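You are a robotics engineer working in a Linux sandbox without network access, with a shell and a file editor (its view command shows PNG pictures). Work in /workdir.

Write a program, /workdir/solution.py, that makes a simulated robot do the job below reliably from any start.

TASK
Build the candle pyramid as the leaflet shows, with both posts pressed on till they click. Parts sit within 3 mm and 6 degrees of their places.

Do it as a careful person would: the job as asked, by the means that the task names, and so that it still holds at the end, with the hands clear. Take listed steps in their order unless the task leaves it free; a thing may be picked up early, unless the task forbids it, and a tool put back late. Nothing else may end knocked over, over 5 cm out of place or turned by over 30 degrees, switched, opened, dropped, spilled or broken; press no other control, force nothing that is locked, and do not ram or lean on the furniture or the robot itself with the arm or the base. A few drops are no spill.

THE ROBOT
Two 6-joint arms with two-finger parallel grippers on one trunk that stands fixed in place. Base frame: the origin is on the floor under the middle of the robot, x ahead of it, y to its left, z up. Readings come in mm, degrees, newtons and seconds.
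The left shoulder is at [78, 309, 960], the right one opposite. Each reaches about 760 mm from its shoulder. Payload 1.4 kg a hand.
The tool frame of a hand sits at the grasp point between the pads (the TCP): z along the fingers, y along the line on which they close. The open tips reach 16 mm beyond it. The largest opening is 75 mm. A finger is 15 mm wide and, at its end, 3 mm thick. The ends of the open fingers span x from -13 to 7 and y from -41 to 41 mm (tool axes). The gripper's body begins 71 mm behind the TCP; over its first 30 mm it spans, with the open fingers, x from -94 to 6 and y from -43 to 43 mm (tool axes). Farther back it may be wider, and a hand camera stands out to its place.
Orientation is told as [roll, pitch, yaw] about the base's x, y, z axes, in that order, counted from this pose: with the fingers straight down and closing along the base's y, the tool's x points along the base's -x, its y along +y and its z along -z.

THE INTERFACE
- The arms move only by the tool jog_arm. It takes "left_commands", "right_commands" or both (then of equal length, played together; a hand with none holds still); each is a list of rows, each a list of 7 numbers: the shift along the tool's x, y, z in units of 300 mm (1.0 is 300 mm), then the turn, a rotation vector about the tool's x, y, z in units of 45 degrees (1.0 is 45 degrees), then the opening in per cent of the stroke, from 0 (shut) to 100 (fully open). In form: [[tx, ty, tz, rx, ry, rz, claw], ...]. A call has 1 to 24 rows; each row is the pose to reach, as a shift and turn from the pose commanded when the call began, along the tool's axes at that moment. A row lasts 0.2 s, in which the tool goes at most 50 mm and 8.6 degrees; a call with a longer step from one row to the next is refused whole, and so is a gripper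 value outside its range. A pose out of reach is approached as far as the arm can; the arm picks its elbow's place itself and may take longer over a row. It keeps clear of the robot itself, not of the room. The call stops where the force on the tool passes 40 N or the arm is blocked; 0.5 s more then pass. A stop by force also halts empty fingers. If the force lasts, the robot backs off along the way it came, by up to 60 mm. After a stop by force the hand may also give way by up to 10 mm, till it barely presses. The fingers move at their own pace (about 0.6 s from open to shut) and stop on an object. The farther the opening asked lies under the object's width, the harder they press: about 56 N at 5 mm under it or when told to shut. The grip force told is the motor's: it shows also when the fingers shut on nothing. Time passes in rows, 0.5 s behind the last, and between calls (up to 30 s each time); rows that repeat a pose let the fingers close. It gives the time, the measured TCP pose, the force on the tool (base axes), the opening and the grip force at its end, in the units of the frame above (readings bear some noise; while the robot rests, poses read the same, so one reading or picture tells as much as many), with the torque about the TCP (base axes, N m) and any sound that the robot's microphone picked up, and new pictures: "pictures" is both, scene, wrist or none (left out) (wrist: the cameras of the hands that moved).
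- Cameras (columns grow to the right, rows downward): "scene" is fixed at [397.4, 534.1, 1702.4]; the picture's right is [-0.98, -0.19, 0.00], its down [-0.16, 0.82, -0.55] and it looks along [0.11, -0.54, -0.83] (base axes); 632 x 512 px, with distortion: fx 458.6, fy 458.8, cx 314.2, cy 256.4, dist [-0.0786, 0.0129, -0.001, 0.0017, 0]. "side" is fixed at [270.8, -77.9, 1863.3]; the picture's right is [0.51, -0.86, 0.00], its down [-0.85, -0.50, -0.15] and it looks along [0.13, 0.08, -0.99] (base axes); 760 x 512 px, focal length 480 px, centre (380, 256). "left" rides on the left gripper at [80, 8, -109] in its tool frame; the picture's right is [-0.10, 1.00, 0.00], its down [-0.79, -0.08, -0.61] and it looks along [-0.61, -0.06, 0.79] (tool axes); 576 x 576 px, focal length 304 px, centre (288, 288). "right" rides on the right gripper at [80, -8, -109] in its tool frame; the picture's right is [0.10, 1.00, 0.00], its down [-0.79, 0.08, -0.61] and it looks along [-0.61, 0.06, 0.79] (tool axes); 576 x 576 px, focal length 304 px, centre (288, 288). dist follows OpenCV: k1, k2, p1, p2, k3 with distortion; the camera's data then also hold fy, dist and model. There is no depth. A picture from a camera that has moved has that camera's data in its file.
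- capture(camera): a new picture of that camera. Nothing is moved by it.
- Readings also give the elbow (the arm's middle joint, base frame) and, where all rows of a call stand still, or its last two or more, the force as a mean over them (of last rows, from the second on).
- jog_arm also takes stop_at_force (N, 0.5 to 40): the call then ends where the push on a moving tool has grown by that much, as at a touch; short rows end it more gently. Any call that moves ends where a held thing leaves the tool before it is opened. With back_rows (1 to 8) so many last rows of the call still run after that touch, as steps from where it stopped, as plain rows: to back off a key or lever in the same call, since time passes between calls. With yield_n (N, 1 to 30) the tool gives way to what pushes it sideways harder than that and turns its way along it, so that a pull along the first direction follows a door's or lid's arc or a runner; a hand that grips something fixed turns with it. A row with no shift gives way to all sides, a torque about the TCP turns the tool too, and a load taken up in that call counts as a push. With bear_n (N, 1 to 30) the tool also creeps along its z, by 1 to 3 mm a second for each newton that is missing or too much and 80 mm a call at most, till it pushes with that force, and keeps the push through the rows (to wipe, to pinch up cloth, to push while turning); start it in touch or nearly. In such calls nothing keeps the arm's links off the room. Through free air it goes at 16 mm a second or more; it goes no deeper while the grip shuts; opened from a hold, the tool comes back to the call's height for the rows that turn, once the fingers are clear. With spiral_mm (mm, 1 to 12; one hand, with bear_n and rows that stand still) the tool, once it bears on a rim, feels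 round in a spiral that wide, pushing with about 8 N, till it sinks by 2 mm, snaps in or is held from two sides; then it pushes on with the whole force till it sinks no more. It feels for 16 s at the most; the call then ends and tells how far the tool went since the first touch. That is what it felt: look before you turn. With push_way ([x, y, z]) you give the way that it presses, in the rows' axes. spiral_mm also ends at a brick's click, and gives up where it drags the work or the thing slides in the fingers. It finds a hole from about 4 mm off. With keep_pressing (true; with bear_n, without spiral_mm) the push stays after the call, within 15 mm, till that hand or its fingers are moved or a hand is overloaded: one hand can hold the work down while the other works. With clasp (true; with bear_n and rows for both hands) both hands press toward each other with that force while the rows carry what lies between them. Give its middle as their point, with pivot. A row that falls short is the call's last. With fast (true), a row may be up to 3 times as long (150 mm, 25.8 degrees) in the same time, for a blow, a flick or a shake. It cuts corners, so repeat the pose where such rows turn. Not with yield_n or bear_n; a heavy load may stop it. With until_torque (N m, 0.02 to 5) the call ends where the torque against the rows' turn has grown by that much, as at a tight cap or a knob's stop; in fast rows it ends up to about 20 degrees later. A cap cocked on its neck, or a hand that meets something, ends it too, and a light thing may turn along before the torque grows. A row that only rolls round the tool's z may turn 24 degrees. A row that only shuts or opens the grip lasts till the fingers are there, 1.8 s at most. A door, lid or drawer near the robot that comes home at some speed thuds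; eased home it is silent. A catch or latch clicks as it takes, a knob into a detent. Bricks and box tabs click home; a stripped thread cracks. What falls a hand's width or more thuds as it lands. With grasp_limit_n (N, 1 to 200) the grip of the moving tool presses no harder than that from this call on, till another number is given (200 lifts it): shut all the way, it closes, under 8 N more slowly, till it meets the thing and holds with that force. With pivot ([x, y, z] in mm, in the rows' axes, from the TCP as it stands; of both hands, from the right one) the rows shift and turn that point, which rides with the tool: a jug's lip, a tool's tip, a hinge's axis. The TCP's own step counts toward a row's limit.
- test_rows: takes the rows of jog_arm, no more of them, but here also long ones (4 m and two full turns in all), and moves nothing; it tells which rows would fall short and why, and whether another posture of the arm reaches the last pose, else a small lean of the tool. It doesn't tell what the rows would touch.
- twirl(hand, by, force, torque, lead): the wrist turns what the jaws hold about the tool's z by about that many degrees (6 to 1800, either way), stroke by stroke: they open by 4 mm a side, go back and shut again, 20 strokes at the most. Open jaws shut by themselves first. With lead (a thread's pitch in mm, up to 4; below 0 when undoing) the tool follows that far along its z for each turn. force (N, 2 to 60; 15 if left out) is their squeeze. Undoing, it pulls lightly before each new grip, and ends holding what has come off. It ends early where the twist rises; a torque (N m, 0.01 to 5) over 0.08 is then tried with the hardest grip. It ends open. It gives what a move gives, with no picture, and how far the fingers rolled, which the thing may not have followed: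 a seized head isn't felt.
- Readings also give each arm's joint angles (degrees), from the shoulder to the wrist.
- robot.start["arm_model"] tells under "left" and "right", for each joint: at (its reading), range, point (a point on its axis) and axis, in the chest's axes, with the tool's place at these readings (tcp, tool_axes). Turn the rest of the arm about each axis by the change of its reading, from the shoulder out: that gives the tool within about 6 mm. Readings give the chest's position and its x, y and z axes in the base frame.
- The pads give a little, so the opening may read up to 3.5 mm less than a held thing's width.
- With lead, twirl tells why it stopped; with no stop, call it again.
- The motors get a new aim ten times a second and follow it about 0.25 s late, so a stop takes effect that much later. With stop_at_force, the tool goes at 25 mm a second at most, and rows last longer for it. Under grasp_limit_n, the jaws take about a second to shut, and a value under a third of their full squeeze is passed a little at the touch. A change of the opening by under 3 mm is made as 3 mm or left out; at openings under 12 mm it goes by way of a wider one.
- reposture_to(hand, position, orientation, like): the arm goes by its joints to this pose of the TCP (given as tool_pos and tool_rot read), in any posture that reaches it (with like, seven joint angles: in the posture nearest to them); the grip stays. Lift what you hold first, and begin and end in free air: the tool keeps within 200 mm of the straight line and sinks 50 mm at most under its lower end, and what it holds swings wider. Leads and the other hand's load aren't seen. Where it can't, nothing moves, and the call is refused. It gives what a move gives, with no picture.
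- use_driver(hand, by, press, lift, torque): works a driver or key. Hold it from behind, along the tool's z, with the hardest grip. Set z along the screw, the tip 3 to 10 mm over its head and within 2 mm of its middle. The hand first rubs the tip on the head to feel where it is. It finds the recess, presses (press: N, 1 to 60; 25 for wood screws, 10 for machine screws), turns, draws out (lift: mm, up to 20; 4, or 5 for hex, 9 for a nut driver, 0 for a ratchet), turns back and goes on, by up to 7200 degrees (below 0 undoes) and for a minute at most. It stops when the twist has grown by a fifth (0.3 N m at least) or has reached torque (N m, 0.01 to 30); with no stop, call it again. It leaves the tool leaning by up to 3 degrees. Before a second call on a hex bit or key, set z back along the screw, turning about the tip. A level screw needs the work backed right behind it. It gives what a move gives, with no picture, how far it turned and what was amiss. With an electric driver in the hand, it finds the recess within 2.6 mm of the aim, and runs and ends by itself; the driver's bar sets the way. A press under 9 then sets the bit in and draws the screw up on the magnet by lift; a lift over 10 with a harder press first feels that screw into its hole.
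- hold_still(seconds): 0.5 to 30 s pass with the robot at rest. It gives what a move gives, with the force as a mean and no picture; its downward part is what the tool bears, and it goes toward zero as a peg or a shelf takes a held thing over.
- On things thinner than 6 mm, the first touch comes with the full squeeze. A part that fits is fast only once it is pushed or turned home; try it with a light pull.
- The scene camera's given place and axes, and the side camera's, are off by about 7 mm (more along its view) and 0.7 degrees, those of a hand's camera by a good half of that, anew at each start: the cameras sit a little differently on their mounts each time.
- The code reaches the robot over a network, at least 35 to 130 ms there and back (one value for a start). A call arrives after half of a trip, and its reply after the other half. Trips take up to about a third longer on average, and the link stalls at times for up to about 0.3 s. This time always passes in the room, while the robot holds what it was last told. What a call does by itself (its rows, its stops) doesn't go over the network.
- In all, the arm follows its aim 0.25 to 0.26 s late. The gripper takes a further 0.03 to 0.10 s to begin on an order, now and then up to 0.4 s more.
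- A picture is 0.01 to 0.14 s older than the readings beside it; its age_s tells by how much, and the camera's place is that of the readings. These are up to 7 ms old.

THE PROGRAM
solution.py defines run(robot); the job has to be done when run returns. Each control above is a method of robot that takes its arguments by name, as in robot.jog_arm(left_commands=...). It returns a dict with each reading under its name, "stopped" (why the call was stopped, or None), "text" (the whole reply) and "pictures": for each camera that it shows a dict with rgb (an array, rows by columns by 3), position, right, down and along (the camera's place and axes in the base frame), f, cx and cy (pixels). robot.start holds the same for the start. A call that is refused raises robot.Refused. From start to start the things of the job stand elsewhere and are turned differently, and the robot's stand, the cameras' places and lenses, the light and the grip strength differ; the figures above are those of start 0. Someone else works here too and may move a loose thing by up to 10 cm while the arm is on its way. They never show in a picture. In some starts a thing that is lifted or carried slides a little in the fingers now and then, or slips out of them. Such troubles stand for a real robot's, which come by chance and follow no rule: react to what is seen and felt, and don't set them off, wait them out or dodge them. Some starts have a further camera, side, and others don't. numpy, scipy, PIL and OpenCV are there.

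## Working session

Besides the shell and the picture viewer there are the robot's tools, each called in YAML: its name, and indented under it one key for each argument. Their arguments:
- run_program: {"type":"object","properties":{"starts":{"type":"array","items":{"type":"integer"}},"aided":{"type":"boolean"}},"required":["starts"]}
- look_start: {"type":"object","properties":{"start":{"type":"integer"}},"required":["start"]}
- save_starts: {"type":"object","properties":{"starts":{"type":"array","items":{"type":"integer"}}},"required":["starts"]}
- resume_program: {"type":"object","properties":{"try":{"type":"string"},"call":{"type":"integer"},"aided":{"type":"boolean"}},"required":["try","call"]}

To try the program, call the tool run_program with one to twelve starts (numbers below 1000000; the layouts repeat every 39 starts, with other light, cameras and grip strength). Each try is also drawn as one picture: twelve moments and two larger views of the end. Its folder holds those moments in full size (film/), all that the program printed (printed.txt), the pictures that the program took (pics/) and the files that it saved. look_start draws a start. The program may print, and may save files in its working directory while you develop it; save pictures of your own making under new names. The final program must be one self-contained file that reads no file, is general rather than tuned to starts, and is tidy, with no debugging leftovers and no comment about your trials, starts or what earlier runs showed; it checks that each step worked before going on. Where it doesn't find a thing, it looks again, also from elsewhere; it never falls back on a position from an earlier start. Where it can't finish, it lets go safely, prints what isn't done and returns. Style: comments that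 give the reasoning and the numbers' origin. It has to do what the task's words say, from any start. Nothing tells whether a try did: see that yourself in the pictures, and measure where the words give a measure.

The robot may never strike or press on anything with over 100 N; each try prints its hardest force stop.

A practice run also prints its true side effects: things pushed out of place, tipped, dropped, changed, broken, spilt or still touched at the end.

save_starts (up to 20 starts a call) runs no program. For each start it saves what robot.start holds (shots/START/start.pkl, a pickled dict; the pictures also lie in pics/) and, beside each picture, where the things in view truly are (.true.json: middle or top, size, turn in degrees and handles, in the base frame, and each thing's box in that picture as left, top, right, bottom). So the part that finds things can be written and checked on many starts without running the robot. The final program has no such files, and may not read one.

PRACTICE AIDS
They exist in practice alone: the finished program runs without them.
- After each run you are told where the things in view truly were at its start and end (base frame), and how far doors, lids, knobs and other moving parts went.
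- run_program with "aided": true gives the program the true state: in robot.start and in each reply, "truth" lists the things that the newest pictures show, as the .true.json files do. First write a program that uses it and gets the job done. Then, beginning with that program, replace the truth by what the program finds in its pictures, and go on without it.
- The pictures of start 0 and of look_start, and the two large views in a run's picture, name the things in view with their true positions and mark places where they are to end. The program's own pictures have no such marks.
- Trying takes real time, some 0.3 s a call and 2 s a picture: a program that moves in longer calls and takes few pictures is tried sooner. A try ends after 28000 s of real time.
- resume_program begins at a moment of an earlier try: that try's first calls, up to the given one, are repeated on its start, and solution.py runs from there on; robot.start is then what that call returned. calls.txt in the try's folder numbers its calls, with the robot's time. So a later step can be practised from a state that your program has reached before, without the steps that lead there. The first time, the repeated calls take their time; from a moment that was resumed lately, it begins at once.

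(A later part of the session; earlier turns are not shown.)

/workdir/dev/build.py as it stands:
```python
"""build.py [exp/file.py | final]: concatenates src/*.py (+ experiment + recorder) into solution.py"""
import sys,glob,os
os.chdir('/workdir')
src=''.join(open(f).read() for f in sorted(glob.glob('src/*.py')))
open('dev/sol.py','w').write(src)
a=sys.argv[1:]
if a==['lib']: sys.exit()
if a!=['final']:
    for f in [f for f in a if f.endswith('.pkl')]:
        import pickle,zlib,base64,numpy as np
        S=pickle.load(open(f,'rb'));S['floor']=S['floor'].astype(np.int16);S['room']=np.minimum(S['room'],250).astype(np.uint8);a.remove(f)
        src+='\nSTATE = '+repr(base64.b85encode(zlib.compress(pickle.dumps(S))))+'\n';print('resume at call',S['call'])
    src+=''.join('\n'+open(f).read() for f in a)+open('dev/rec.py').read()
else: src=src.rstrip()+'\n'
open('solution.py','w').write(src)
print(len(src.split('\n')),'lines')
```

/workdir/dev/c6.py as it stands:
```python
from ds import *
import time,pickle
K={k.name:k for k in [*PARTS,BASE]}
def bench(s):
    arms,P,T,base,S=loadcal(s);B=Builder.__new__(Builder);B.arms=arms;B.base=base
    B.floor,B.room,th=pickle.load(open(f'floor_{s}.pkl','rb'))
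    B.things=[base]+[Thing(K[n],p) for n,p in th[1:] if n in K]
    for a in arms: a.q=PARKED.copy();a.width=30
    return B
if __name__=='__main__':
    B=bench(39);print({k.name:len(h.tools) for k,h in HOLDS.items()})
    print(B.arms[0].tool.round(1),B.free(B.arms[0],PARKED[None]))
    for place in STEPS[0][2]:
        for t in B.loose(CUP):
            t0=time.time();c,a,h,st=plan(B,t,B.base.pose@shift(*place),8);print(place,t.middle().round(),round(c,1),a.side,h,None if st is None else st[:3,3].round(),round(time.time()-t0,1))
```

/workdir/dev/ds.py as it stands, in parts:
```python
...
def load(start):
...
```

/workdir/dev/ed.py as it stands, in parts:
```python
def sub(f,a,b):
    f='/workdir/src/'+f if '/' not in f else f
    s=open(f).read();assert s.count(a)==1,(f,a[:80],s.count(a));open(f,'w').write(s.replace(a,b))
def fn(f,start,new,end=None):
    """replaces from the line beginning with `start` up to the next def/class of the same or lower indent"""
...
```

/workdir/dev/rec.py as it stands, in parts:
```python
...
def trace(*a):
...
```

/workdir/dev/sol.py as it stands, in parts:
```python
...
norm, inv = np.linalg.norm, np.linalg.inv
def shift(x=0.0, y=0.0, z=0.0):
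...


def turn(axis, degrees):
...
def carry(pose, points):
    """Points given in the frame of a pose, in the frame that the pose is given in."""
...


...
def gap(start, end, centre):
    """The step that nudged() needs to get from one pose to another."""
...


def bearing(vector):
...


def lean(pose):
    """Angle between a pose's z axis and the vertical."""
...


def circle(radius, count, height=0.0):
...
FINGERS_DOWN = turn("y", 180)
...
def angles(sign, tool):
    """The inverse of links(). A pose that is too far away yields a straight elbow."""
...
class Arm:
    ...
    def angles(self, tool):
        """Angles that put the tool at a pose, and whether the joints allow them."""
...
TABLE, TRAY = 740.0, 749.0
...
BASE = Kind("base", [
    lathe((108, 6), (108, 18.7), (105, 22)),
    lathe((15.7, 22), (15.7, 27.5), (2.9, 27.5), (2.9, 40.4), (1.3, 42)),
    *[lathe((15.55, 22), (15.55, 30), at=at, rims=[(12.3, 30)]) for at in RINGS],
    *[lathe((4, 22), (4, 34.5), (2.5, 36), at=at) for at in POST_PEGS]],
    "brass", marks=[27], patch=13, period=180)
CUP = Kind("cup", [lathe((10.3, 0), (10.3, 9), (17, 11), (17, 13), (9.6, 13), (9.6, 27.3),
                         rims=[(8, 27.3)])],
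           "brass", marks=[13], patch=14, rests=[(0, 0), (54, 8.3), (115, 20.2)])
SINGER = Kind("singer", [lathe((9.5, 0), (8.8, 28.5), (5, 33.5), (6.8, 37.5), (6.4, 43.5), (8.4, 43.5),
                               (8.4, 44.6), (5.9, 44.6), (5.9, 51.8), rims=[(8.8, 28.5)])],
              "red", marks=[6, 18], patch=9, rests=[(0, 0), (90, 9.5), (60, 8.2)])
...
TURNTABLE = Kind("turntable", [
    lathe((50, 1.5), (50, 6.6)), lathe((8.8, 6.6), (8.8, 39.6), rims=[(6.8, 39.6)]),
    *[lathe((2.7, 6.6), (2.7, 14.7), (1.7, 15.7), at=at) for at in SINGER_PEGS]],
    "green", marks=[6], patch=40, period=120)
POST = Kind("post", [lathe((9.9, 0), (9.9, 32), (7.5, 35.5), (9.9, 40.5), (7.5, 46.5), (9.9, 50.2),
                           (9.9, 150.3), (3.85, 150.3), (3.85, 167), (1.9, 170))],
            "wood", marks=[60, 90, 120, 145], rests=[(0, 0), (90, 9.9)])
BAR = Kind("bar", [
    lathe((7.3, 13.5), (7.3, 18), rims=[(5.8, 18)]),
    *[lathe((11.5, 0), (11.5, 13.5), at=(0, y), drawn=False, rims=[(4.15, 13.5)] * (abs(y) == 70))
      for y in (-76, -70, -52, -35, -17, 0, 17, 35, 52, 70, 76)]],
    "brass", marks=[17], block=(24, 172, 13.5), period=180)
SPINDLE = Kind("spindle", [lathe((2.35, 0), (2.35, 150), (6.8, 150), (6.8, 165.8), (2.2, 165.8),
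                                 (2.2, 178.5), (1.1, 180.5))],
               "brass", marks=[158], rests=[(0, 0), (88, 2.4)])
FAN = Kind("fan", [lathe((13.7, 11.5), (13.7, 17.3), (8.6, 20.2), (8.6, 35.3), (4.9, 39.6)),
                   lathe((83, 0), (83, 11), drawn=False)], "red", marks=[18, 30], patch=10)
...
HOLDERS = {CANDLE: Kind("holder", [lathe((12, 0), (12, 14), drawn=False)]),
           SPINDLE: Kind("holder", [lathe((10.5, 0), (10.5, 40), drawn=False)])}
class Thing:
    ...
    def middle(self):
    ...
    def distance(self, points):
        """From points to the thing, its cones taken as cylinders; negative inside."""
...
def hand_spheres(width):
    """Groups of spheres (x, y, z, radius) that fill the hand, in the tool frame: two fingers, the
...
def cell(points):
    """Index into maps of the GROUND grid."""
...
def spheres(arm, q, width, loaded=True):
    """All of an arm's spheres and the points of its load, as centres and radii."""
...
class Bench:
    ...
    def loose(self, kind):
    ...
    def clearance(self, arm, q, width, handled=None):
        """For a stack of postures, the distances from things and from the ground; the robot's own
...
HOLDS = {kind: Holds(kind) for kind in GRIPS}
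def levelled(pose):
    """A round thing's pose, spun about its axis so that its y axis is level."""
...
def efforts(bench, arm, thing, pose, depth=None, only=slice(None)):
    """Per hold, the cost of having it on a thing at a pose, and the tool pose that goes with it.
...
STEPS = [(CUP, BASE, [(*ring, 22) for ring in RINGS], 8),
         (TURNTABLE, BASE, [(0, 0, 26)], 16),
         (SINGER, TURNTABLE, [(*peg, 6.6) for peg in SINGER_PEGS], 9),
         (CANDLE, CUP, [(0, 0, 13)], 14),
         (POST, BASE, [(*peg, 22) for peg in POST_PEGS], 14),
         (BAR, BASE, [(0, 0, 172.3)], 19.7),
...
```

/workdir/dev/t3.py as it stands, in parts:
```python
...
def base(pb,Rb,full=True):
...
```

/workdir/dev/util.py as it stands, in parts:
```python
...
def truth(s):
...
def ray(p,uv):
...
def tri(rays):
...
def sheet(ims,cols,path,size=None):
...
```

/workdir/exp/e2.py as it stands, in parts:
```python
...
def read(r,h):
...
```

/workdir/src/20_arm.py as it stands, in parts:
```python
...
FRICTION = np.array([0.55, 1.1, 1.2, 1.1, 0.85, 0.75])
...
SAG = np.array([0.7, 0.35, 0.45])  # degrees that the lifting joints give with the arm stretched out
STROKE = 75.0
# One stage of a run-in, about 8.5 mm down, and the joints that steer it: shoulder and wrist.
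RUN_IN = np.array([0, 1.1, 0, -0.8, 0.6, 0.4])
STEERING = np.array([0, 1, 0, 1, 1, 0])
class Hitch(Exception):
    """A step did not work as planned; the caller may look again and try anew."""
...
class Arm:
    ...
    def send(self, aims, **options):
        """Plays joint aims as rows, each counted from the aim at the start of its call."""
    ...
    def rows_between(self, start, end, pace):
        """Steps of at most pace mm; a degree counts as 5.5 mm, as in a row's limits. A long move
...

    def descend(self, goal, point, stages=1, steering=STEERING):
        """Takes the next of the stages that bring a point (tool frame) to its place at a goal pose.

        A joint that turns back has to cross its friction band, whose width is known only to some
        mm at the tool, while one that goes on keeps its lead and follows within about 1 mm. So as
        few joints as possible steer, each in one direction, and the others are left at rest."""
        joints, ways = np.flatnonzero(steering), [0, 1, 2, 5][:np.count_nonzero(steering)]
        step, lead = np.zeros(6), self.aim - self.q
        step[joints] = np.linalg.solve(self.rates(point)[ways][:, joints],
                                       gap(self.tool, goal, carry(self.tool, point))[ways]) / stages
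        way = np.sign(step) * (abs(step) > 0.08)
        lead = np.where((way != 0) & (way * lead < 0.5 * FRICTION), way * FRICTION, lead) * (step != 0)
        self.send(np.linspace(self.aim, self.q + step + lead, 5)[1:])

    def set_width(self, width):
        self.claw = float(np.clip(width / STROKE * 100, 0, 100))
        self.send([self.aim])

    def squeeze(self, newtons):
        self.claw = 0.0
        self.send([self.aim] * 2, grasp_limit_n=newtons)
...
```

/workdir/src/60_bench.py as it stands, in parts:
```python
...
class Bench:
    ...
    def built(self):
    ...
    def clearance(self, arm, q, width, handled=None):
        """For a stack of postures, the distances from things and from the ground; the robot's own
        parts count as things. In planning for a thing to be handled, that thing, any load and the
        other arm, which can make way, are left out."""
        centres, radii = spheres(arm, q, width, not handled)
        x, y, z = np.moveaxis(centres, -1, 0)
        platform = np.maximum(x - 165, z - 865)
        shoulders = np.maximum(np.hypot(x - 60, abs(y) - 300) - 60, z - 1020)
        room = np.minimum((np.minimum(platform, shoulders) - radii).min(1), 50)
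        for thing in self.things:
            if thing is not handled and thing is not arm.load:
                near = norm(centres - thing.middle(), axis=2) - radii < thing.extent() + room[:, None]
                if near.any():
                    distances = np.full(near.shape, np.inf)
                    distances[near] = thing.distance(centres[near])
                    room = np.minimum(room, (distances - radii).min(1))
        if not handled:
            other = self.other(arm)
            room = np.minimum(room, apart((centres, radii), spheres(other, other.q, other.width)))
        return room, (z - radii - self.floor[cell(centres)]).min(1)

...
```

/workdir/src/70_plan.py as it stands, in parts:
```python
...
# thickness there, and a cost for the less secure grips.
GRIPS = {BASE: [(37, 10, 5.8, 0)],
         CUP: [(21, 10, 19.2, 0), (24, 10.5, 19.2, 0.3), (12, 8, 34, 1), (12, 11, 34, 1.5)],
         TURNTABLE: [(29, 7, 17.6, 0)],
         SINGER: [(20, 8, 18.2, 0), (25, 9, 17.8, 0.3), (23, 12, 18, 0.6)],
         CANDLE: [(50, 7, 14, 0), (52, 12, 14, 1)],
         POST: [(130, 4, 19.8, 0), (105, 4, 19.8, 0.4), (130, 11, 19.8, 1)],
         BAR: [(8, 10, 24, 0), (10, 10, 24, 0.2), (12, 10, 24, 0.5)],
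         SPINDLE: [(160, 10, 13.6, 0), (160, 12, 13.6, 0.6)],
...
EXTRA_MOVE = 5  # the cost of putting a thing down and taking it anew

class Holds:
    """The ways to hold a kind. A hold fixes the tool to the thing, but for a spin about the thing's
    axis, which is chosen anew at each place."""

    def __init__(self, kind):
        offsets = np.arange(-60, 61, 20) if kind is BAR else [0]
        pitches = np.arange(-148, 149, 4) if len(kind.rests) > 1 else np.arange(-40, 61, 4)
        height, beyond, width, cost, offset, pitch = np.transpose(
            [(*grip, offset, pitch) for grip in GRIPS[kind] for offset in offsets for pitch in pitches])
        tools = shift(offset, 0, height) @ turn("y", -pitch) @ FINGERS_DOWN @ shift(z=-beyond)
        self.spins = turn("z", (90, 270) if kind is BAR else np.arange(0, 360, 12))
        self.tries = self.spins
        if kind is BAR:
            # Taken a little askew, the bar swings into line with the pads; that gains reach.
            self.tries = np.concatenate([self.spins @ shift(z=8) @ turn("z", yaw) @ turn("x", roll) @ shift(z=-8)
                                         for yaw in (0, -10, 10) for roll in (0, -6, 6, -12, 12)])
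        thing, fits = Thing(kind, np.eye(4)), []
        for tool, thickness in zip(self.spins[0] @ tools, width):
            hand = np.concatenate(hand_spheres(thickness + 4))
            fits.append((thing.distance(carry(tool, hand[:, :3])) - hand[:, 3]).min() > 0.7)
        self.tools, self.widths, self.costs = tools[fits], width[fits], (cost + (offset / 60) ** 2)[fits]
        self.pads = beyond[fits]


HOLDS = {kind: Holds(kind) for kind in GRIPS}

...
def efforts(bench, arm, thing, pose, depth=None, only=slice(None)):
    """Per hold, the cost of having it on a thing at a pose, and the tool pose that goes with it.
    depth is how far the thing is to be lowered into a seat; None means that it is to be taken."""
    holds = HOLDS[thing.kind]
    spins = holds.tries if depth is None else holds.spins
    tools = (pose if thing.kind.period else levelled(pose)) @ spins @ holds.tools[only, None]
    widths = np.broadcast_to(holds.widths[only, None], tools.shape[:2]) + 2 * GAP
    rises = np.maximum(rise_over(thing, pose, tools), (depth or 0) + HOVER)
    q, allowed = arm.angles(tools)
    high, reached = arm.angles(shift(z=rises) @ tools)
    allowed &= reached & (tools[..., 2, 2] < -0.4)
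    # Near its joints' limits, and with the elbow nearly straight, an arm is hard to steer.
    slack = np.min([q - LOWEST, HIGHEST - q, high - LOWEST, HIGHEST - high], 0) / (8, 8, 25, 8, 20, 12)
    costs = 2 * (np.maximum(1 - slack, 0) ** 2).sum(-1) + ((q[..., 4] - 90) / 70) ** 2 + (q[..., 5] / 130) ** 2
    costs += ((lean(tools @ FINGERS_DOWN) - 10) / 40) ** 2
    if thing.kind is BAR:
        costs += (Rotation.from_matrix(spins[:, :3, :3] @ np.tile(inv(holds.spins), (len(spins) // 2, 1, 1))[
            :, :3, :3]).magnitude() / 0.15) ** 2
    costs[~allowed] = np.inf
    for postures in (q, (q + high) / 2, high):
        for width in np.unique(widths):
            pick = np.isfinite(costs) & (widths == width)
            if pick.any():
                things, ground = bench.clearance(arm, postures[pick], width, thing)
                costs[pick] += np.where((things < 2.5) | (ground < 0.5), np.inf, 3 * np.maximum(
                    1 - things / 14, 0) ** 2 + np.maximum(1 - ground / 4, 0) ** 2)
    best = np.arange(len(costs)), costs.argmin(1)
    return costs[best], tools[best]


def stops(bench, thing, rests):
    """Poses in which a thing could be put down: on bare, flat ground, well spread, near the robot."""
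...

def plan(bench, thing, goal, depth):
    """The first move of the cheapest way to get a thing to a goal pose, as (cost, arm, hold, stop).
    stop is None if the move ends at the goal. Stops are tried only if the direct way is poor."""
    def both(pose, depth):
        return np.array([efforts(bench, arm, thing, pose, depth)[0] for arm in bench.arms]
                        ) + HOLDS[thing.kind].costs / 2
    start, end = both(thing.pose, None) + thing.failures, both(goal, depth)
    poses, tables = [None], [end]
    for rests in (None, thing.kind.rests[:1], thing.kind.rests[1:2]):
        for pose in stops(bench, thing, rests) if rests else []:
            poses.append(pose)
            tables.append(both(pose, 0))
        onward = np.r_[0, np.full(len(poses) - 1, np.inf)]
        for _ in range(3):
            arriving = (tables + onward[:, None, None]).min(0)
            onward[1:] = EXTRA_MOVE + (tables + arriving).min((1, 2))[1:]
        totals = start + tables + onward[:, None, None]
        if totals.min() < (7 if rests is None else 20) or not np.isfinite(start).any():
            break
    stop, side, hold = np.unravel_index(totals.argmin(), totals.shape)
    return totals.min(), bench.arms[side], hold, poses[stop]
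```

```bash
cd /workdir && head -3 runs/018_start0/calls.txt | cut -c1-200; sed -n 62,66p runs/018_start0/calls.txt | cut -c1-200; wc -l runs/018_start0/calls.txt; cat runs/018_start0/printed.txt | tail -3; python - <<'EOF'
import pickle
L=pickle.load(open('runs/018_start0/log.pkl','rb'));print(len(L));print(L[5][2]['text'][:1500]);print([k for k in L[5][2]])
EOF
cd dev && cat > f2.py <<'EOF'
from c6 import *
for s,kind in ((55,CUP),(64,SINGER),(76,CUP),(57,SINGER),(49,CUP)):
    B=bench(s)
    for t in B.loose(kind):
        c=np.array([efforts(B,a,t,t.pose)[0] for a in B.arms])
        near=sorted((round(o.distance(t.middle()[None])[0]),o.kind.name) for o in B.things if o is not t)[:2]
        print(s,t.middle().round(),round(lean(t.pose)),round(bearing(t.pose[:,2])),c.min(1).round(1),np.isfinite(c).sum(1),near)
EOF
python f2.py
```

```text
1 3.0 s jog_arm
2 4.7 s jog_arm
3 4.8 s capture
62 115.8 s jog_arm
63 115.8 s capture
64 122.7 s jog_arm
65 124.4 s jog_arm
66 125.4 s jog_arm
180 runs/018_start0/calls.txt
drag [-8.8 -1.1 -1.8] [10.7 2.9 -2.8]
drag [-3.9 0.3 -1.6] [7.3 2.0 -3.3]
calls 118 pics 21 real 214 cpu 6
118
clock: 132.9
left_tool_pos: [256.8, 438.6, 1032.4]
left_tool_rot: [-0.1, -28.0, 35.5]
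left_force: [2.7, 1.5, 3.4]
left_mean force: [3.23, 0.92, 3.26]
left_ft_torque: [-0.09, 0.04, -0.07]
left_width: 75.0
left_grasp_force: 0.0
left_joint angles: [-35.2, -21.9, 0.0, 111.9, 62.0, 90.0, 0.2]
left_elbow: [-4.0, 255.1, 1204.9]
right_tool_pos: [405.0, 19.1, 817.8]
right_tool_rot: [-0.7, -15.4, 48.6]
right_force: [-6.5, -7.1, 0.7]
right_mean force: [-7.16, -7.24, 0.21]
right_ft_torque: [-0.09, 0.03, -0.05]
right_width: 45.0
right_grasp_force: 0.1
right_joint angles: [43.0, 45.9, 0.0, 76.9, 41.8, 89.2, -5.4]
right_elbow: [213.1, -156.8, 1144.1]
right joints allow a turn about the tool's z of: [120.0, -110.0]
chest position: [0.2, -0.1, 960.0]
chest axes: [[1.0, 0.0, 0.0], [0.0, 1.0, 0.0], [0.0, 0.0, 1.0]]
['stopped', 'text', 'clock', 'left_tool_pos', 'left_tool_rot', 'left_force', 'left_mean force', 'left_ft_torque', 'left_width', 'left_grasp_force', 'left_joint angles', 'left_elbow', 'right_tool_pos', 'right_tool_rot', 'right_force', 'right_mean force', 'right_ft_torque', 'right_width', 'right_grasp_force', 'right_joint angles', 'right_elbow', "right joints allow a turn about the tool's z of", 'chest position', 'chest axes', 'truth', 'pictures']
55 [191.  69. 753.] 2 156 [0.1 0.2] [20 20] [(54, 'cup'), (67, 'base')]
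55 [168. 361. 752.] 1 98 [inf inf] [0 0] [(94, 'cup'), (114, 'candle')]
55 [189. 140. 761.] 1 -14 [0.1 0.3] [16 16] [(55, 'cup'), (94, 'candle')]
55 [215. 261. 761.] 2 121 [0.6 2.5] [27  8] [(62, 'candle'), (84, 'candle')]
64 [ 385. -248.  770.] 0 -6 [0.7 0.5] [12 64] [(35, 'bar'), (48, 'spindle')]
64 [ 234. -245.  774.] 0 -20 [0.2 0. ] [28 80] [(64, 'singer'), (95, 'bar')]
64 [ 161. -252.  767.] 2 67 [inf inf] [0 0] [(64, 'singer'), (102, 'turntable')]
76 [492. 422. 750.] 2 -168 [0.1 inf] [31  0] [(35, 'candle'), (55, 'cup')]
76 [392. 254. 760.] 0 147 [0.  0.7] [65  9] [(89, 'candle'), (104, 'candle')]
76 [396.  95. 754.] 2 152 [0. 0.] [78 82] [(112, 'base'), (136, 'candle')]
76 [563. 410. 761.] 120 61 [0.2 inf] [13  0] [(42, 'fan'), (56, 'cup')]
57 [ 607. -287.  776.] 1 154 [inf 0.4] [ 0 56] [(39, 'bar'), (44, 'spindle')]
57 [ 400. -292.  774.] 0 84 [1.2 0. ] [ 9 83] [(83, 'turntable'), (150, 'bar')]
57 [ 577. -361.  749.] 89 -98 [inf  1.] [ 0 24] [(70, 'singer'), (72, 'bar')]
49 [520. 352. 763.] 3 -164 [ 0. inf] [80  0] [(42, 'fan'), (86, 'candle')]
49 [387. 121. 763.] 3 162 [0.1 0.1] [79 77] [(47, 'candle'), (51, 'base')]
49 [333. 370. 756.] 54 86 [0.1 inf] [113   0] [(104, 'candle'), (142, 'candle')]
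49 [296. 198. 754.] 115 179 [0. 1.] [17 15] [(103, 'cup'), (133, 'candle')]
```

```bash
cd /workdir && ls shots/16/pics; python - <<'EOF'
import cv2,glob,numpy as np
a=cv2.imread(glob.glob('shots/16/pics/*scene.png')[0]);b=cv2.imread(glob.glob('shots/25/pics/*scene.png')[0])
cv2.imwrite('v/x.png',np.hstack([a,b]))
EOF
cd dev; python - <<'EOF'
from util import *
for s in range(39):
    print(s,[(t['name'][-6:],int(t['centre'][0]),int(t['centre'][1]),t['tilt']) for t in truth(s) if t['centre'][0]<215],end='; ') if any(t['centre'][0]<215 for t in truth(s)) else 0
EOF
```

```text
000_left.json
000_left.png
000_left.true.json
000_right.json
000_right.png
000_right.true.json
000_scene.json
000_scene.png
000_scene.true.json
000_side.json
000_side.png
000_side.true.json
13 [('le cup', 213, 50, 0)]; 16 [('le cup', 180, 356, 0), ('le cup', 194, 64, 0), ('le cup', 195, 136, 0)]; 25 [('le cup', 195, 506, 46), ('le cup', 205, 306, 0), ('singer', 179, -250, 0), ('ntable', 208, -99, 0)]; 27 [('le cup', 208, 54, 0), ('singer', 189, -389, 0)]; 30 [('le cup', 195, 133, 0), ('le cup', 203, 195, 0), ('ntable', 205, -255, 0)]; 
```

View /workdir/v/x.png

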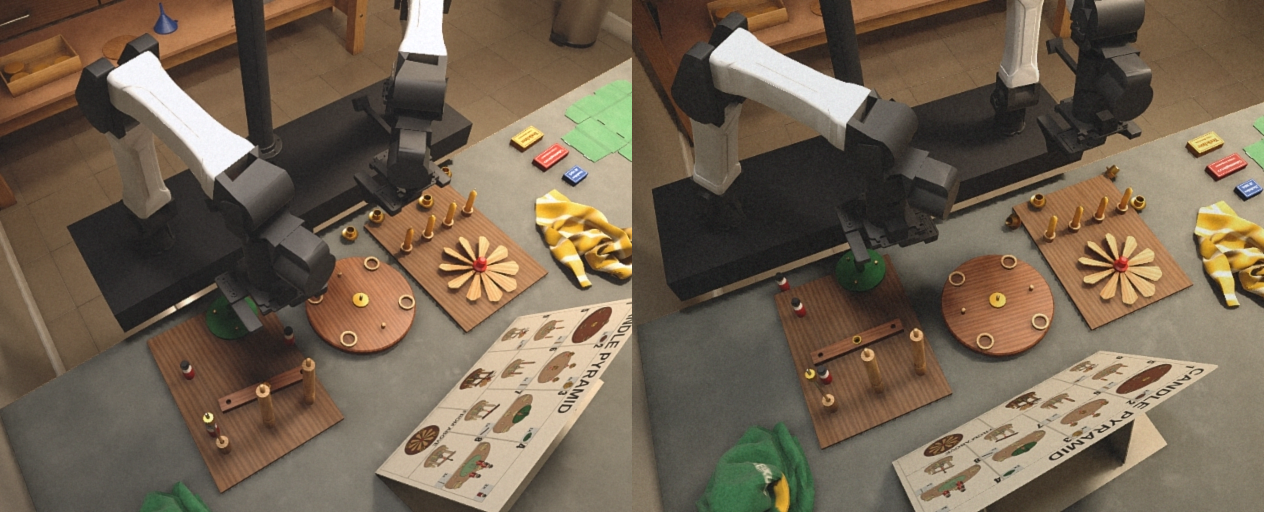

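```bash
cd /workdir/dev && cat > f3.py <<'EOF'
from util import *
def proj(p,X):
    R=np.array([p['right'],p['down'],p['along']]);L=(np.array(X,float)-p['position'])@R.T
    K=np.array([[p['f'],0,p['cx']],[0,p.get('fy',p['f']),p['cy']],[0,0,1.]])
    return cv2.projectPoints(L,np.zeros(3),np.zeros(3),K,np.array(p.get('dist',np.zeros(5)),float))[0][:,0]
def corners(s,cam): return load(s)['pictures'][cam]
import sys
x0,x1,w,z0,z1=map(float,sys.argv[1:6])
ims=[]
for s,cam in ((16,'scene'),(25,'scene'),(0,'scene'),(16,'side'),(13,'scene'),(27,'scene')):
    p=corners(s,cam);im=cv2.resize((255*(p['rgb'][:512,:632,::-1]/255.)**.55).astype(np.uint8),None,fx=1,fy=1).copy()
    for a,b in [((x1,-w,z1),(x1,w,z1)),((x1,-w,z0),(x1,w,z0)),((x0,-w,z1),(x0,w,z1))]+[((x,y,z1),(x,y,z0)) for x in(x1,) for y in(-w,w)]+[((x0,y,z1),(x1,y,z1)) for y in(-w,w)]:
        for u in proj(p,np.linspace(a,b,int(np.linalg.norm(np.subtract(a,b))/25)+2)): cv2.circle(im,tuple(np.clip(u,-99,2000).round().astype(int).tolist()),1,(0,255,0),-1)
    ims.append(im)
sheet(ims,3,'/workdir/v/x.png')
EOF
python f3.py -160 130 450 790 880
```

```text
(no output)
```

View /workdir/v/x.png

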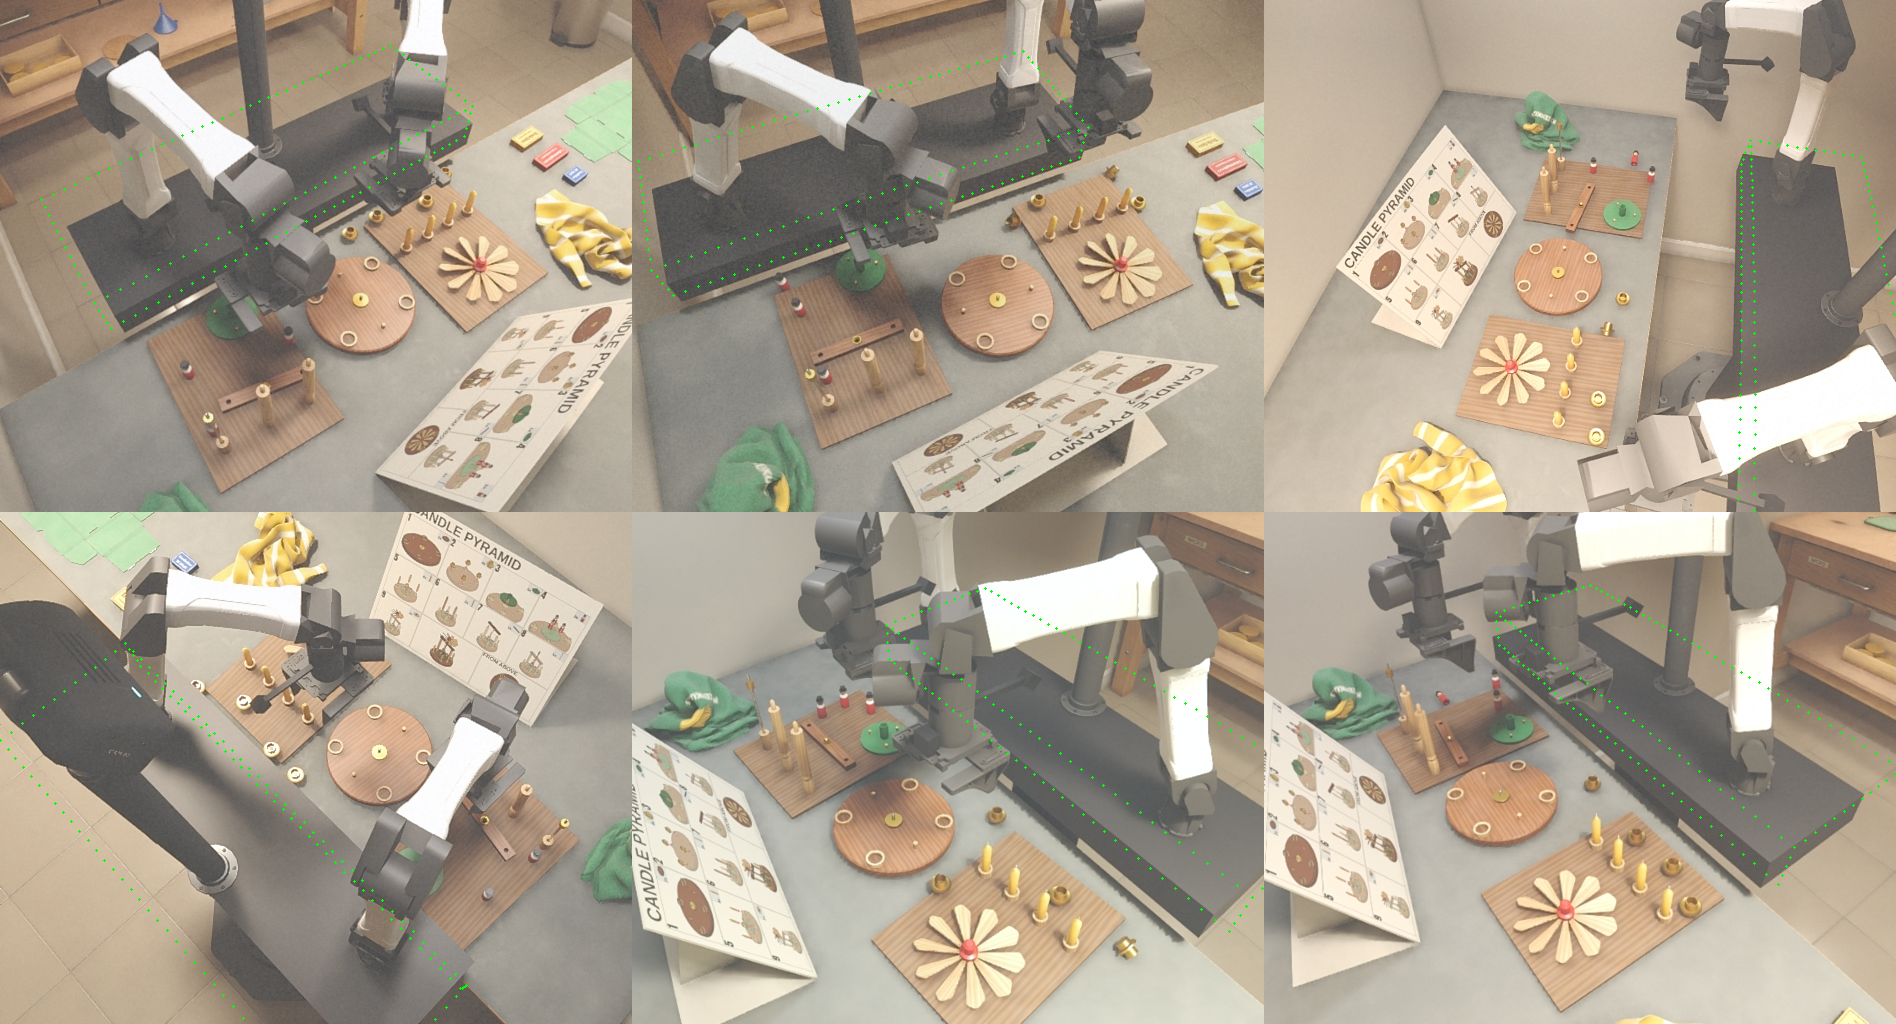

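```bash
cd /workdir/dev && python - <<'EOF'
from util import *
def T(*o): return tri([ray(load(s)['pictures'][c],uv) for s,c,uv in o]).round()
print('top front left',T((13,'scene',(581,404)),(27,'scene',(506,350)),(16,'scene',(472,122))))
print('top front right',T((27,'scene',(229,131)),(16,'scene',(117,307)),(25,'scene',(38,272)),(0,'scene',(490,155)),(16,'side',(470,448))))
print('bottom front right',T((16,'scene',(128,333)),(25,'scene',(51,299))))
print('back right',T((16,'scene',(67,224)),(25,'scene',(19,189)),(0,'scene',(583,168))))
EOF
cat > f2.py <<'EOF'
from c6 import *
import sol
for X in (140,132):
  src=open('sol.py').read()
  for s,kind in ((55,CUP),(64,SINGER)):
    B=bench(s)
    t=min(B.loose(kind),key=lambda t:t.pose[0,3])
    for a in B.arms:
        H=HOLDS[kind];tools=levelled(t.pose)@H.spins@H.tools[:,None];q,ok=a.angles(tools);ok&=tools[...,2,2]<-.4
        if ok.any():
            c,r=spheres(a,q[ok],31);x,y,z=np.moveaxis(c,-1,0);room=(np.maximum(x-X,z-860)-r).min(1);i=np.argsort(-room)[:3]
            print(X,s,a.side,ok.sum(),room[i].round(),q[ok][i].round())
EOF
python f2.py
```

```text
top front left [159. 433. 850.]
top front right [ 143. -422.  848.]
bottom front right [ 168. -426.  812.]
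back right [-128. -440.  833.]
140 55 left 1375 [20. 20. 19.] [[-12.  69. 102.  71.  99.  -6.]
 [-12.  66. 106.  67.  98.  -6.]
 [-12.  62. 109.  63.  98.  -7.]]
140 55 right 97 [7. 7. 5.] [[ 69.  79.  46.   4.  45. -29.]
 [ 69.  77.  46.   6.  45. -29.]
 [ 70.  80.  45.   5.  45. -28.]]
140 64 left 549 [7. 6. 6.] [[56. 88. 40. 51. 20. 96.]
 [57. 85. 42. 51. 24. 96.]
 [57. 83. 43. 52. 28. 97.]]
140 64 right 1338 [13. 13. 13.] [[ 10.  66. 107.  68.  79.   6.]
 [ 10.  62. 110.  64.  79.   6.]
 [ 11.  58. 114.  61.  80.   7.]]
132 55 left 1375 [28. 28. 27.] [[-12.  69. 102.  71.  99.  -6.]
 [-12.  66. 106.  67.  98.  -6.]
 [-12.  62. 109.  63.  98.  -7.]]
132 55 right 97 [15. 15. 13.] [[ 69.  79.  46.   4.  45. -29.]
 [ 69.  77.  46.   6.  45. -29.]
 [ 70.  80.  45.   5.  45. -28.]]
132 64 left 549 [15. 14. 14.] [[56. 88. 40. 51. 20. 96.]
 [57. 85. 42. 51. 24. 96.]
 [57. 83. 43. 52. 28. 97.]]
132 64 right 1338 [21. 21. 21.] [[ 10.  66. 107.  68.  79.   6.]
 [ 10.  62. 110.  64.  79.   6.]
 [ 11.  58. 114.  61.  80.   7.]]
```

```bash
cd /workdir && cat > dev/e1.py <<'EOF'
from ed import *
fn('20_arm.py','    def descend(','''    def descend(self, goal, point, stages=1, steering=STEERING):
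        """Takes the next of the stages that bring a point (tool frame) to its place at a goal pose.

        A joint that turns back has to cross its friction band, whose width is known only to some
        mm at the tool, while one that goes on keeps its lead and follows within about 1 mm. So as
        few joints as possible steer, each in one direction, and the others are left at rest."""
        weights = np.array([1, 1, 1, 0, 0, 1.2 * steering[5]])  # a degree of yaw is 1.2 mm at a post
        rates = weights[:, None] * self.rates(point) * steering
        error = weights * gap(self.tool, goal, carry(self.tool, point))
        step = np.linalg.solve(rates.T @ rates + 0.06 * np.eye(6), rates.T @ error) / stages
        way, lead = np.sign(step) * (abs(step) > 0.08), (self.aim - self.q) * steering
        lead = np.where((way != 0) & (way * lead < 0.5 * FRICTION), way * FRICTION, lead)
        self.send(np.linspace(self.aim, self.q + step + lead, 5)[1:])

    def press(self, point, newtons):
        """Pushes straight down at a point (tool frame). The joints are springs, so each aim leads
        by the torque that this force asks of it; an aim straight below would also push sideways."""
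        lead = np.degrees(np.degrees(-newtons * self.rates(point)[2] / 1000) / STIFFNESS)
        self.send(self.rows_between(self.aim, self.q + lead, 12))
''')
sub('20_arm.py','STROKE = 75.0\n','STIFFNESS = np.array([40, 47, 38, 10, 10, 8])  # N m per radian, from torque readings against lead\nSTROKE = 75.0\n')
sub('60_bench.py','''        platform = np.maximum(x - 165, z - 865)
''','''        # The slab that the arms stand on gets a wide berth, since the robot enforces its own.
        slab = np.hypot(np.maximum(x - 150, 0), np.maximum(abs(z - 825) - 27, 0))
''')
sub('60_bench.py','''room = np.minimum((np.minimum(platform, shoulders) - radii).min(1), 50)''','''room = np.minimum(np.minimum(0.6 * (slab - radii), shoulders - radii).min(1), 50)''')
sub('70_plan.py','''GRIPS = {BASE: [(37, 10, 5.8, 0)],
         CUP:''','''GRIPS = {CUP:''')
sub('70_plan.py','''BAR: [(8, 10, 24, 0), (10, 10, 24, 0.2), (12, 10, 24, 0.5)],''','''BAR: [(8, 10, 24, 0), (10, 10, 24, 0.2), (12, 10, 24, 0.5)],''')
fn('70_plan.py','class Holds:','''class Holds:
    """The ways to hold a kind. A hold fixes the tool to the thing, but for a spin about the thing's
    axis, which is chosen anew at each place. pads is the point of the tool that meets the thing."""

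    def __init__(self, kind):
        pitches = range(-148, 149, 4) if len(kind.rests) > 1 else range(-40, 61, 4)
        holds = [(height, 0, beyond, width, cost, 0, 0, pitch)
                 for height, beyond, width, cost in GRIPS[kind] for pitch in pitches]
        if kind is BAR:
            # Across its width, at some offset along it. Far from the arms that is out of reach; then
            # the fingertips' lower corners pinch its bush, which can be done from any side.
            holds = [(*hold[:4], hold[4] + (offset / 60) ** 2, offset, 90, hold[7])
                     for hold in holds for offset in range(-60, 61, 20)]
            holds += [(16, 4, 14.5, 14.6, 2.5, 0, yaw, pitch)
                      for yaw in range(0, 180, 12) for pitch in range(24, 53, 4)]
        height, aside, beyond, width, cost, offset, yaw, pitch = np.transpose(holds)
        pads = shift(aside, 0, beyond)
        tools = shift(0, offset, height) @ turn("z", yaw) @ turn("y", -pitch) @ FINGERS_DOWN @ inv(pads)
        thing, fits = Thing(kind, np.eye(4)), aside > 0
        for number, (tool, thickness) in enumerate(zip(tools, width)):
            hand = np.concatenate(hand_spheres(thickness + 4))
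            fits[number] |= (thing.distance(carry(tool, hand[:, :3])) - hand[:, 3]).min() > 0.7
        self.tools, self.pads, self.widths, self.costs = tools[fits], pads[fits, :3, 3], width[fits], cost[fits]
        self.spins = turn("z", np.arange(0, 360, 180 if kind is BAR else 12))
''')
sub('70_plan.py','''    spins = holds.tries if depth is None else holds.spins
    tools = (pose if thing.kind.period else levelled(pose)) @ spins @ holds.tools[only, None]''','''    tools = (pose if thing.kind.period else levelled(pose)) @ holds.spins @ holds.tools[only, None]''')
sub('70_plan.py','(tools[..., 2, 2] < -0.4)','(tools[..., 2, 2] < -0.17)')
sub('70_plan.py','''    if thing.kind is BAR:
        costs += (Rotation.from_matrix(spins[:, :3, :3] @ np.tile(inv(holds.spins), (len(spins) // 2, 1, 1))[
            :, :3, :3]).magnitude() / 0.15) ** 2
''','')
fn('70_plan.py','def plan(','''def plan(bench, things, goal, depth):
    """The first move of the cheapest way to get one of some like things to a goal pose, as (thing,
    arm, hold, stop). stop is None if the move ends at the goal; stops are tried if that is poor."""
    def both(thing, pose, depth):
        return np.array([efforts(bench, arm, thing, pose, depth)[0] for arm in bench.arms]
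                        ) + HOLDS[thing.kind].costs / 2
    end = both(things[0], goal, depth)
    thing, start = min(((thing, both(thing, thing.pose, None) + thing.failures) for thing in things),
                       key=lambda pair: (pair[1] + np.minimum(end, 7)).min())
    poses, tables = [None], [end]
    for rests in ([], thing.kind.rests[:thing.kind is not SPINDLE], thing.kind.rests[1:2]):
        for pose in stops(bench, thing, rests) if rests else []:
            poses.append(pose)
            tables.append(both(thing, pose, 0))
        onward = np.r_[0, np.full(len(poses) - 1, np.inf)]
        for _ in range(3):
            arriving = (tables + onward[:, None, None]).min(0)
            onward[1:] = EXTRA_MOVE + (tables + arriving).min((1, 2))[1:]
        totals = start + tables + onward[:, None, None]
        if totals.min() < (20 if len(poses) > 1 or thing.kind is SPINDLE else 8):
            break
    trace("plan", thing.kind.name, thing.middle(), lean(thing.pose), totals.min())
    if not np.isfinite(totals.min()):
        raise Hitch(f"no arm can bring a {thing.kind.name} to its place")
    stop, side, hold = np.unravel_index(totals.argmin(), totals.shape)
    return thing, bench.arms[side], hold, poses[stop]
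''')
EOF
cd dev && python e1.py && cd .. && python dev/build.py lib && cat > dev/f1.py <<'EOF'
from c6 import *
import sys,sol
LAST=[]
sol.trace=lambda *a:LAST.append(a)
def sim(B,verbose=False):
    out=[]
    for kind,hk,places,depth in STEPS:
        seats=[(h,p) for h in B.built() if h.kind is hk for p in places]
        seats.sort(key=lambda s:-carry(s[0].pose,s[1])[0]);row=[]
        for h,p in seats:
            goal=h.pose@shift(*p)
            try:
                t,a,hold,st=plan(B,B.loose(kind),goal,depth);H=HOLDS[kind]
                row.append('%.0f%s%s'%(LAST[-1][-1],a.side[0] if st is None else '*','(%d%s)'%(lean(H.tools[hold]@FINGERS_DOWN),'b'*(H.pads[hold,0]>0).item()) if kind in(BAR,SPINDLE,POST,FAN) else ''))
            except Hitch: t=min(B.loose(kind),key=lambda t:norm(t.middle()-LAST[-1][2]));row.append('inf')
            t.pose,t.host,t.seat=goal,h,p
        out.append(kind.name[:4]+' '+' '.join(row))
    return ' | '.join(out)
if __name__=='__main__':
  for s in map(int,sys.argv[1:]):
    B=bench(s);t0=time.time()
    for t in list(B.things):
        if t.kind in HOLDERS and lean(t.pose)<10: B.things.append(Thing(HOLDERS[t.kind],shift(*t.pose[:2,3],TRAY)))
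    print(s,B.base.pose[:2,3].round(),round(bearing(B.base.pose[:,0])),sim(B),round(time.time()-t0),flush=True)
EOF
cd dev && (OMP_NUM_THREADS=1 timeout 560 python f1.py 39 40 41 49 52 55 > f1a.txt 2>&1 & OMP_NUM_THREADS=1 timeout 560 python f1.py 57 61 64 75 76 > f1b.txt 2>&1; wait; cat f1a.txt f1b.txt)
```

```text
39 [568. -30.] 0 cup 2l 2r 1l 1l | turn 1r | sing 1r 2r 3r | cand 2l 1r 0l 1l | post 2r(48) 1r(40) | bar 4r(40b) | spin 4r(56) | fan 2l(48) 9
40 [353.  47.] 88 cup 1l 1l 1l 3l | turn 0r | sing 0r 1r 3r | cand 0l 0l 0l 0l | post 0r(24) 0r(19) | bar 1r(19) | spin 2r(36) | fan 0l(15) 13
41 [386.  91.] 2 cup 1l 1l 3l 4l | turn 0l | sing 1l 0r 1r | cand 0l 0l 0l 0l | post 0r(15) 1r(36) | bar 2r(28) | spin 3r(48) | fan 0l(11) 13
49 [419. -35.] 176 cup 1l 1r 1l 9* | turn 0r | sing 0r 0r 2r | cand 0l 1r 0l 0l | post 1r(32) 1r(32) | bar 1r(15) | spin 2r(36) | fan 1l(28) 44
52 [372. -45.] -3 cup 1l 1r 1l 8* | turn 0r | sing 0r 0r 1r | cand 0l 0r 0l 0l | post 0r(15) 0r(7) | bar 1r(7) | spin 1r(32) | fan 1l(24) 41
55 [343. -16.] 91 cup 1r 1l 1l 4l | turn 0r | sing 0r 0r 2r | cand 0r 0l 0l 0l | post 0r(15) 0r(11) | bar 1r(11) | spin 1r(32) | fan 0l(15) 14
57 [594.  73.] 0 cup 2l 2l 1l 1l | turn 1l | sing 3l 1r 10* | cand 2l 1l 0l 0l | post 2r(48) 4r(64) | bar 6r(52b) | spin 5r(72) | fan 2l(44) 37
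61 [515. -54.] -2 cup 2r 2r 1l 6l | turn 0r | sing 0r 1r 4r | cand 1l 1r 0l 0l | post 1r(36) 1r(32) | bar 2r(24) | spin 3r(48) | fan 2l(44) 10
64 [392.  97.] -7 cup 1l 1l 1l 1l | turn 0l | sing 1l 2r inf | cand 0l 0l 0l 0l | post 1l(32) 0r(15) | bar 1l(19) | spin 3r(48) | fan 0l(15) 44
75 [439. 105.] 79 cup 1l 1l 1l 1l | turn 0l | sing 0l 1l 3r | cand 0l 0l 0l 0l | post 1l(40) 0r(28) | bar 1l(28) | spin 3r(56) | fan 0l(15) 13
76 [608.  37.] -2 cup 3l 3r 1l inf | turn 1l | sing 4l 3r 1r | cand 2l 3l 0l 1l | post 4r(64) 2r(48) | bar 5r(52b) | spin 5r(68) | fan 2l(48) 42
```

```bash
cd /workdir/dev && cat > f2.py <<'EOF'
from c6 import *
import util
for s in (39,40,41,49,52,55,57,61,64,75,76):
    B=bench(s);T=util.truth(s%39);P=[];Q=[]
    for t in B.things:
        n={'base':'pyramid base','turntable':'turntable','bar':'cross bar','fan':'fan wheel','spindle':'spindle','candle':'pyramid candle'}.get(t.kind.name)
        c=[x['centre'][:2] for x in T if x['name']==n]
        if c: P.append(t.middle()[:2]);Q.append(min(c,key=lambda c:norm(c-P[-1])))
    P,Q=np.array(P),np.array(Q)
    f=lambda v:(carry(shift(v[0],v[1])@turn('z',v[2]),np.c_[P,0*P[:,0]])[:,:2]-Q).ravel()
    v=least_squares(f,np.zeros(3)).x;print(s,v.round(1),abs(f(v)).max().round(1),end=' | ')
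B=bench(64);t=min(B.loose(SINGER),key=lambda t:t.pose[0,3]);a=B.arms[1]
H=HOLDS[SINGER];tools=levelled(t.pose)@H.spins@H.tools[:,None];q,ok=a.angles(tools);ok&=tools[...,2,2]<-.17
ok&=a.angles(shift(z=60)@tools)[1]
c,r=spheres(a,q[ok],30);x,y,z=np.moveaxis(c,-1,0)
slab=(np.hypot(np.maximum(x-150,0),np.maximum(abs(z-825)-27,0))-r).min(1);sh=(np.maximum(np.hypot(x-60,abs(y)-300)-60,z-1020)-r).min(1)
i=np.argsort(-np.minimum(slab,sh))[:5];print(slab[i].round(),sh[i].round(),q[ok][i].round(),lean(tools[ok][i]@FINGERS_DOWN).round())
print(B.clearance(a,q[ok][i],30,t))
EOF
python f2.py
```

```text
39 [ 7.4 -3.5  0.5] 2.1 | 40 [-11.8  -2.7   1.1] 2.3 | 41 [ 2.6  1.2 -1.7] 2.4 | 49 [ 5.   3.9 -1.3] 0.9 | 52 [ 2.5 -1.4  0.5] 1.0 | 55 [ 1.6  2.2 -1.9] 1.8 | 57 [-4.6 -2.1  0. ] 0.9 | 61 [-5.9 -1.2  1.7] 1.1 | 64 [ 0.6 -8.5  3.7] 2.3 | 75 [ 5.4 -1.6  0.9] 1.9 | 76 [-2.2  1.6 -2. ] 2.7 | [32. 32. 31. 31. 31.] [38. 39. 38. 38. 42.] [[ 18.  75.  99.  75.  83.   2.]
 [ 17.  79.  96.  79.  82.   2.]
 [ 18.  71. 102.  72.  83.   3.]
 [ 18.  67. 105.  68.  83.   3.]
 [ 25.  79.  95.  80.  87.   1.]] [73. 77. 69. 65. 78.]
(array([-34.48, -46.3 , -21.97, -12.26, -39.48]), array([-55.92, -63.57, -49.25, -42.67, -64.19]))
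```

```bash
cd /workdir/dev && cat > f2.py <<'EOF'
from c6 import *
B=bench(64);t=min(B.loose(SINGER),key=lambda t:t.pose[0,3]);a=B.arms[1]
B.things=[x for x in B.things if x is t or x.kind not in (SINGER,TURNTABLE,CUP)]
H=HOLDS[SINGER];tools=levelled(t.pose)@H.spins@H.tools[:,None];q,ok=a.angles(tools);ok&=tools[...,2,2]<-.17
ok&=a.angles(shift(z=60)@tools)[1]
th,gr=B.clearance(a,q[ok],30,t)
i=np.argsort(-np.minimum(th,gr+3))[:6];print(th[i].round(),gr[i].round(),q[ok][i].round(),lean(tools[ok][i]@FINGERS_DOWN).round())
for dz in (30,60):
  print(B.clearance(a,a.angles(shift(z=dz)@tools[ok][i])[0],30,t)[0].round())
print(efforts(B,a,t,t.pose)[0].min(), t.pose[:3,3], B.floor[cell(t.pose[:3,3])])
EOF
python f2.py
```

```text
[12. 13. 12. 12. 12. 12.] [ 9.  9.  9.  9. 10. 11.] [[ 13.  38. 130.  44.  82.  12.]
 [ 19.  39. 128.  45.  85.   7.]
 [ 19.  39. 129.  45.  85.   7.]
 [ 13.  38. 131.  44.  82.  12.]
 [ 20.  35. 132.  42.  85.   8.]
 [ 13.  34. 133.  41.  83.  13.]] [37. 37. 37. 37. 33. 33.]
[2. 2. 2. 1. 2. 2.]
[ 1.  1. -0.  0.  1.  1.]
inf [ 160.6  -252.67  740.86] 740.0
```

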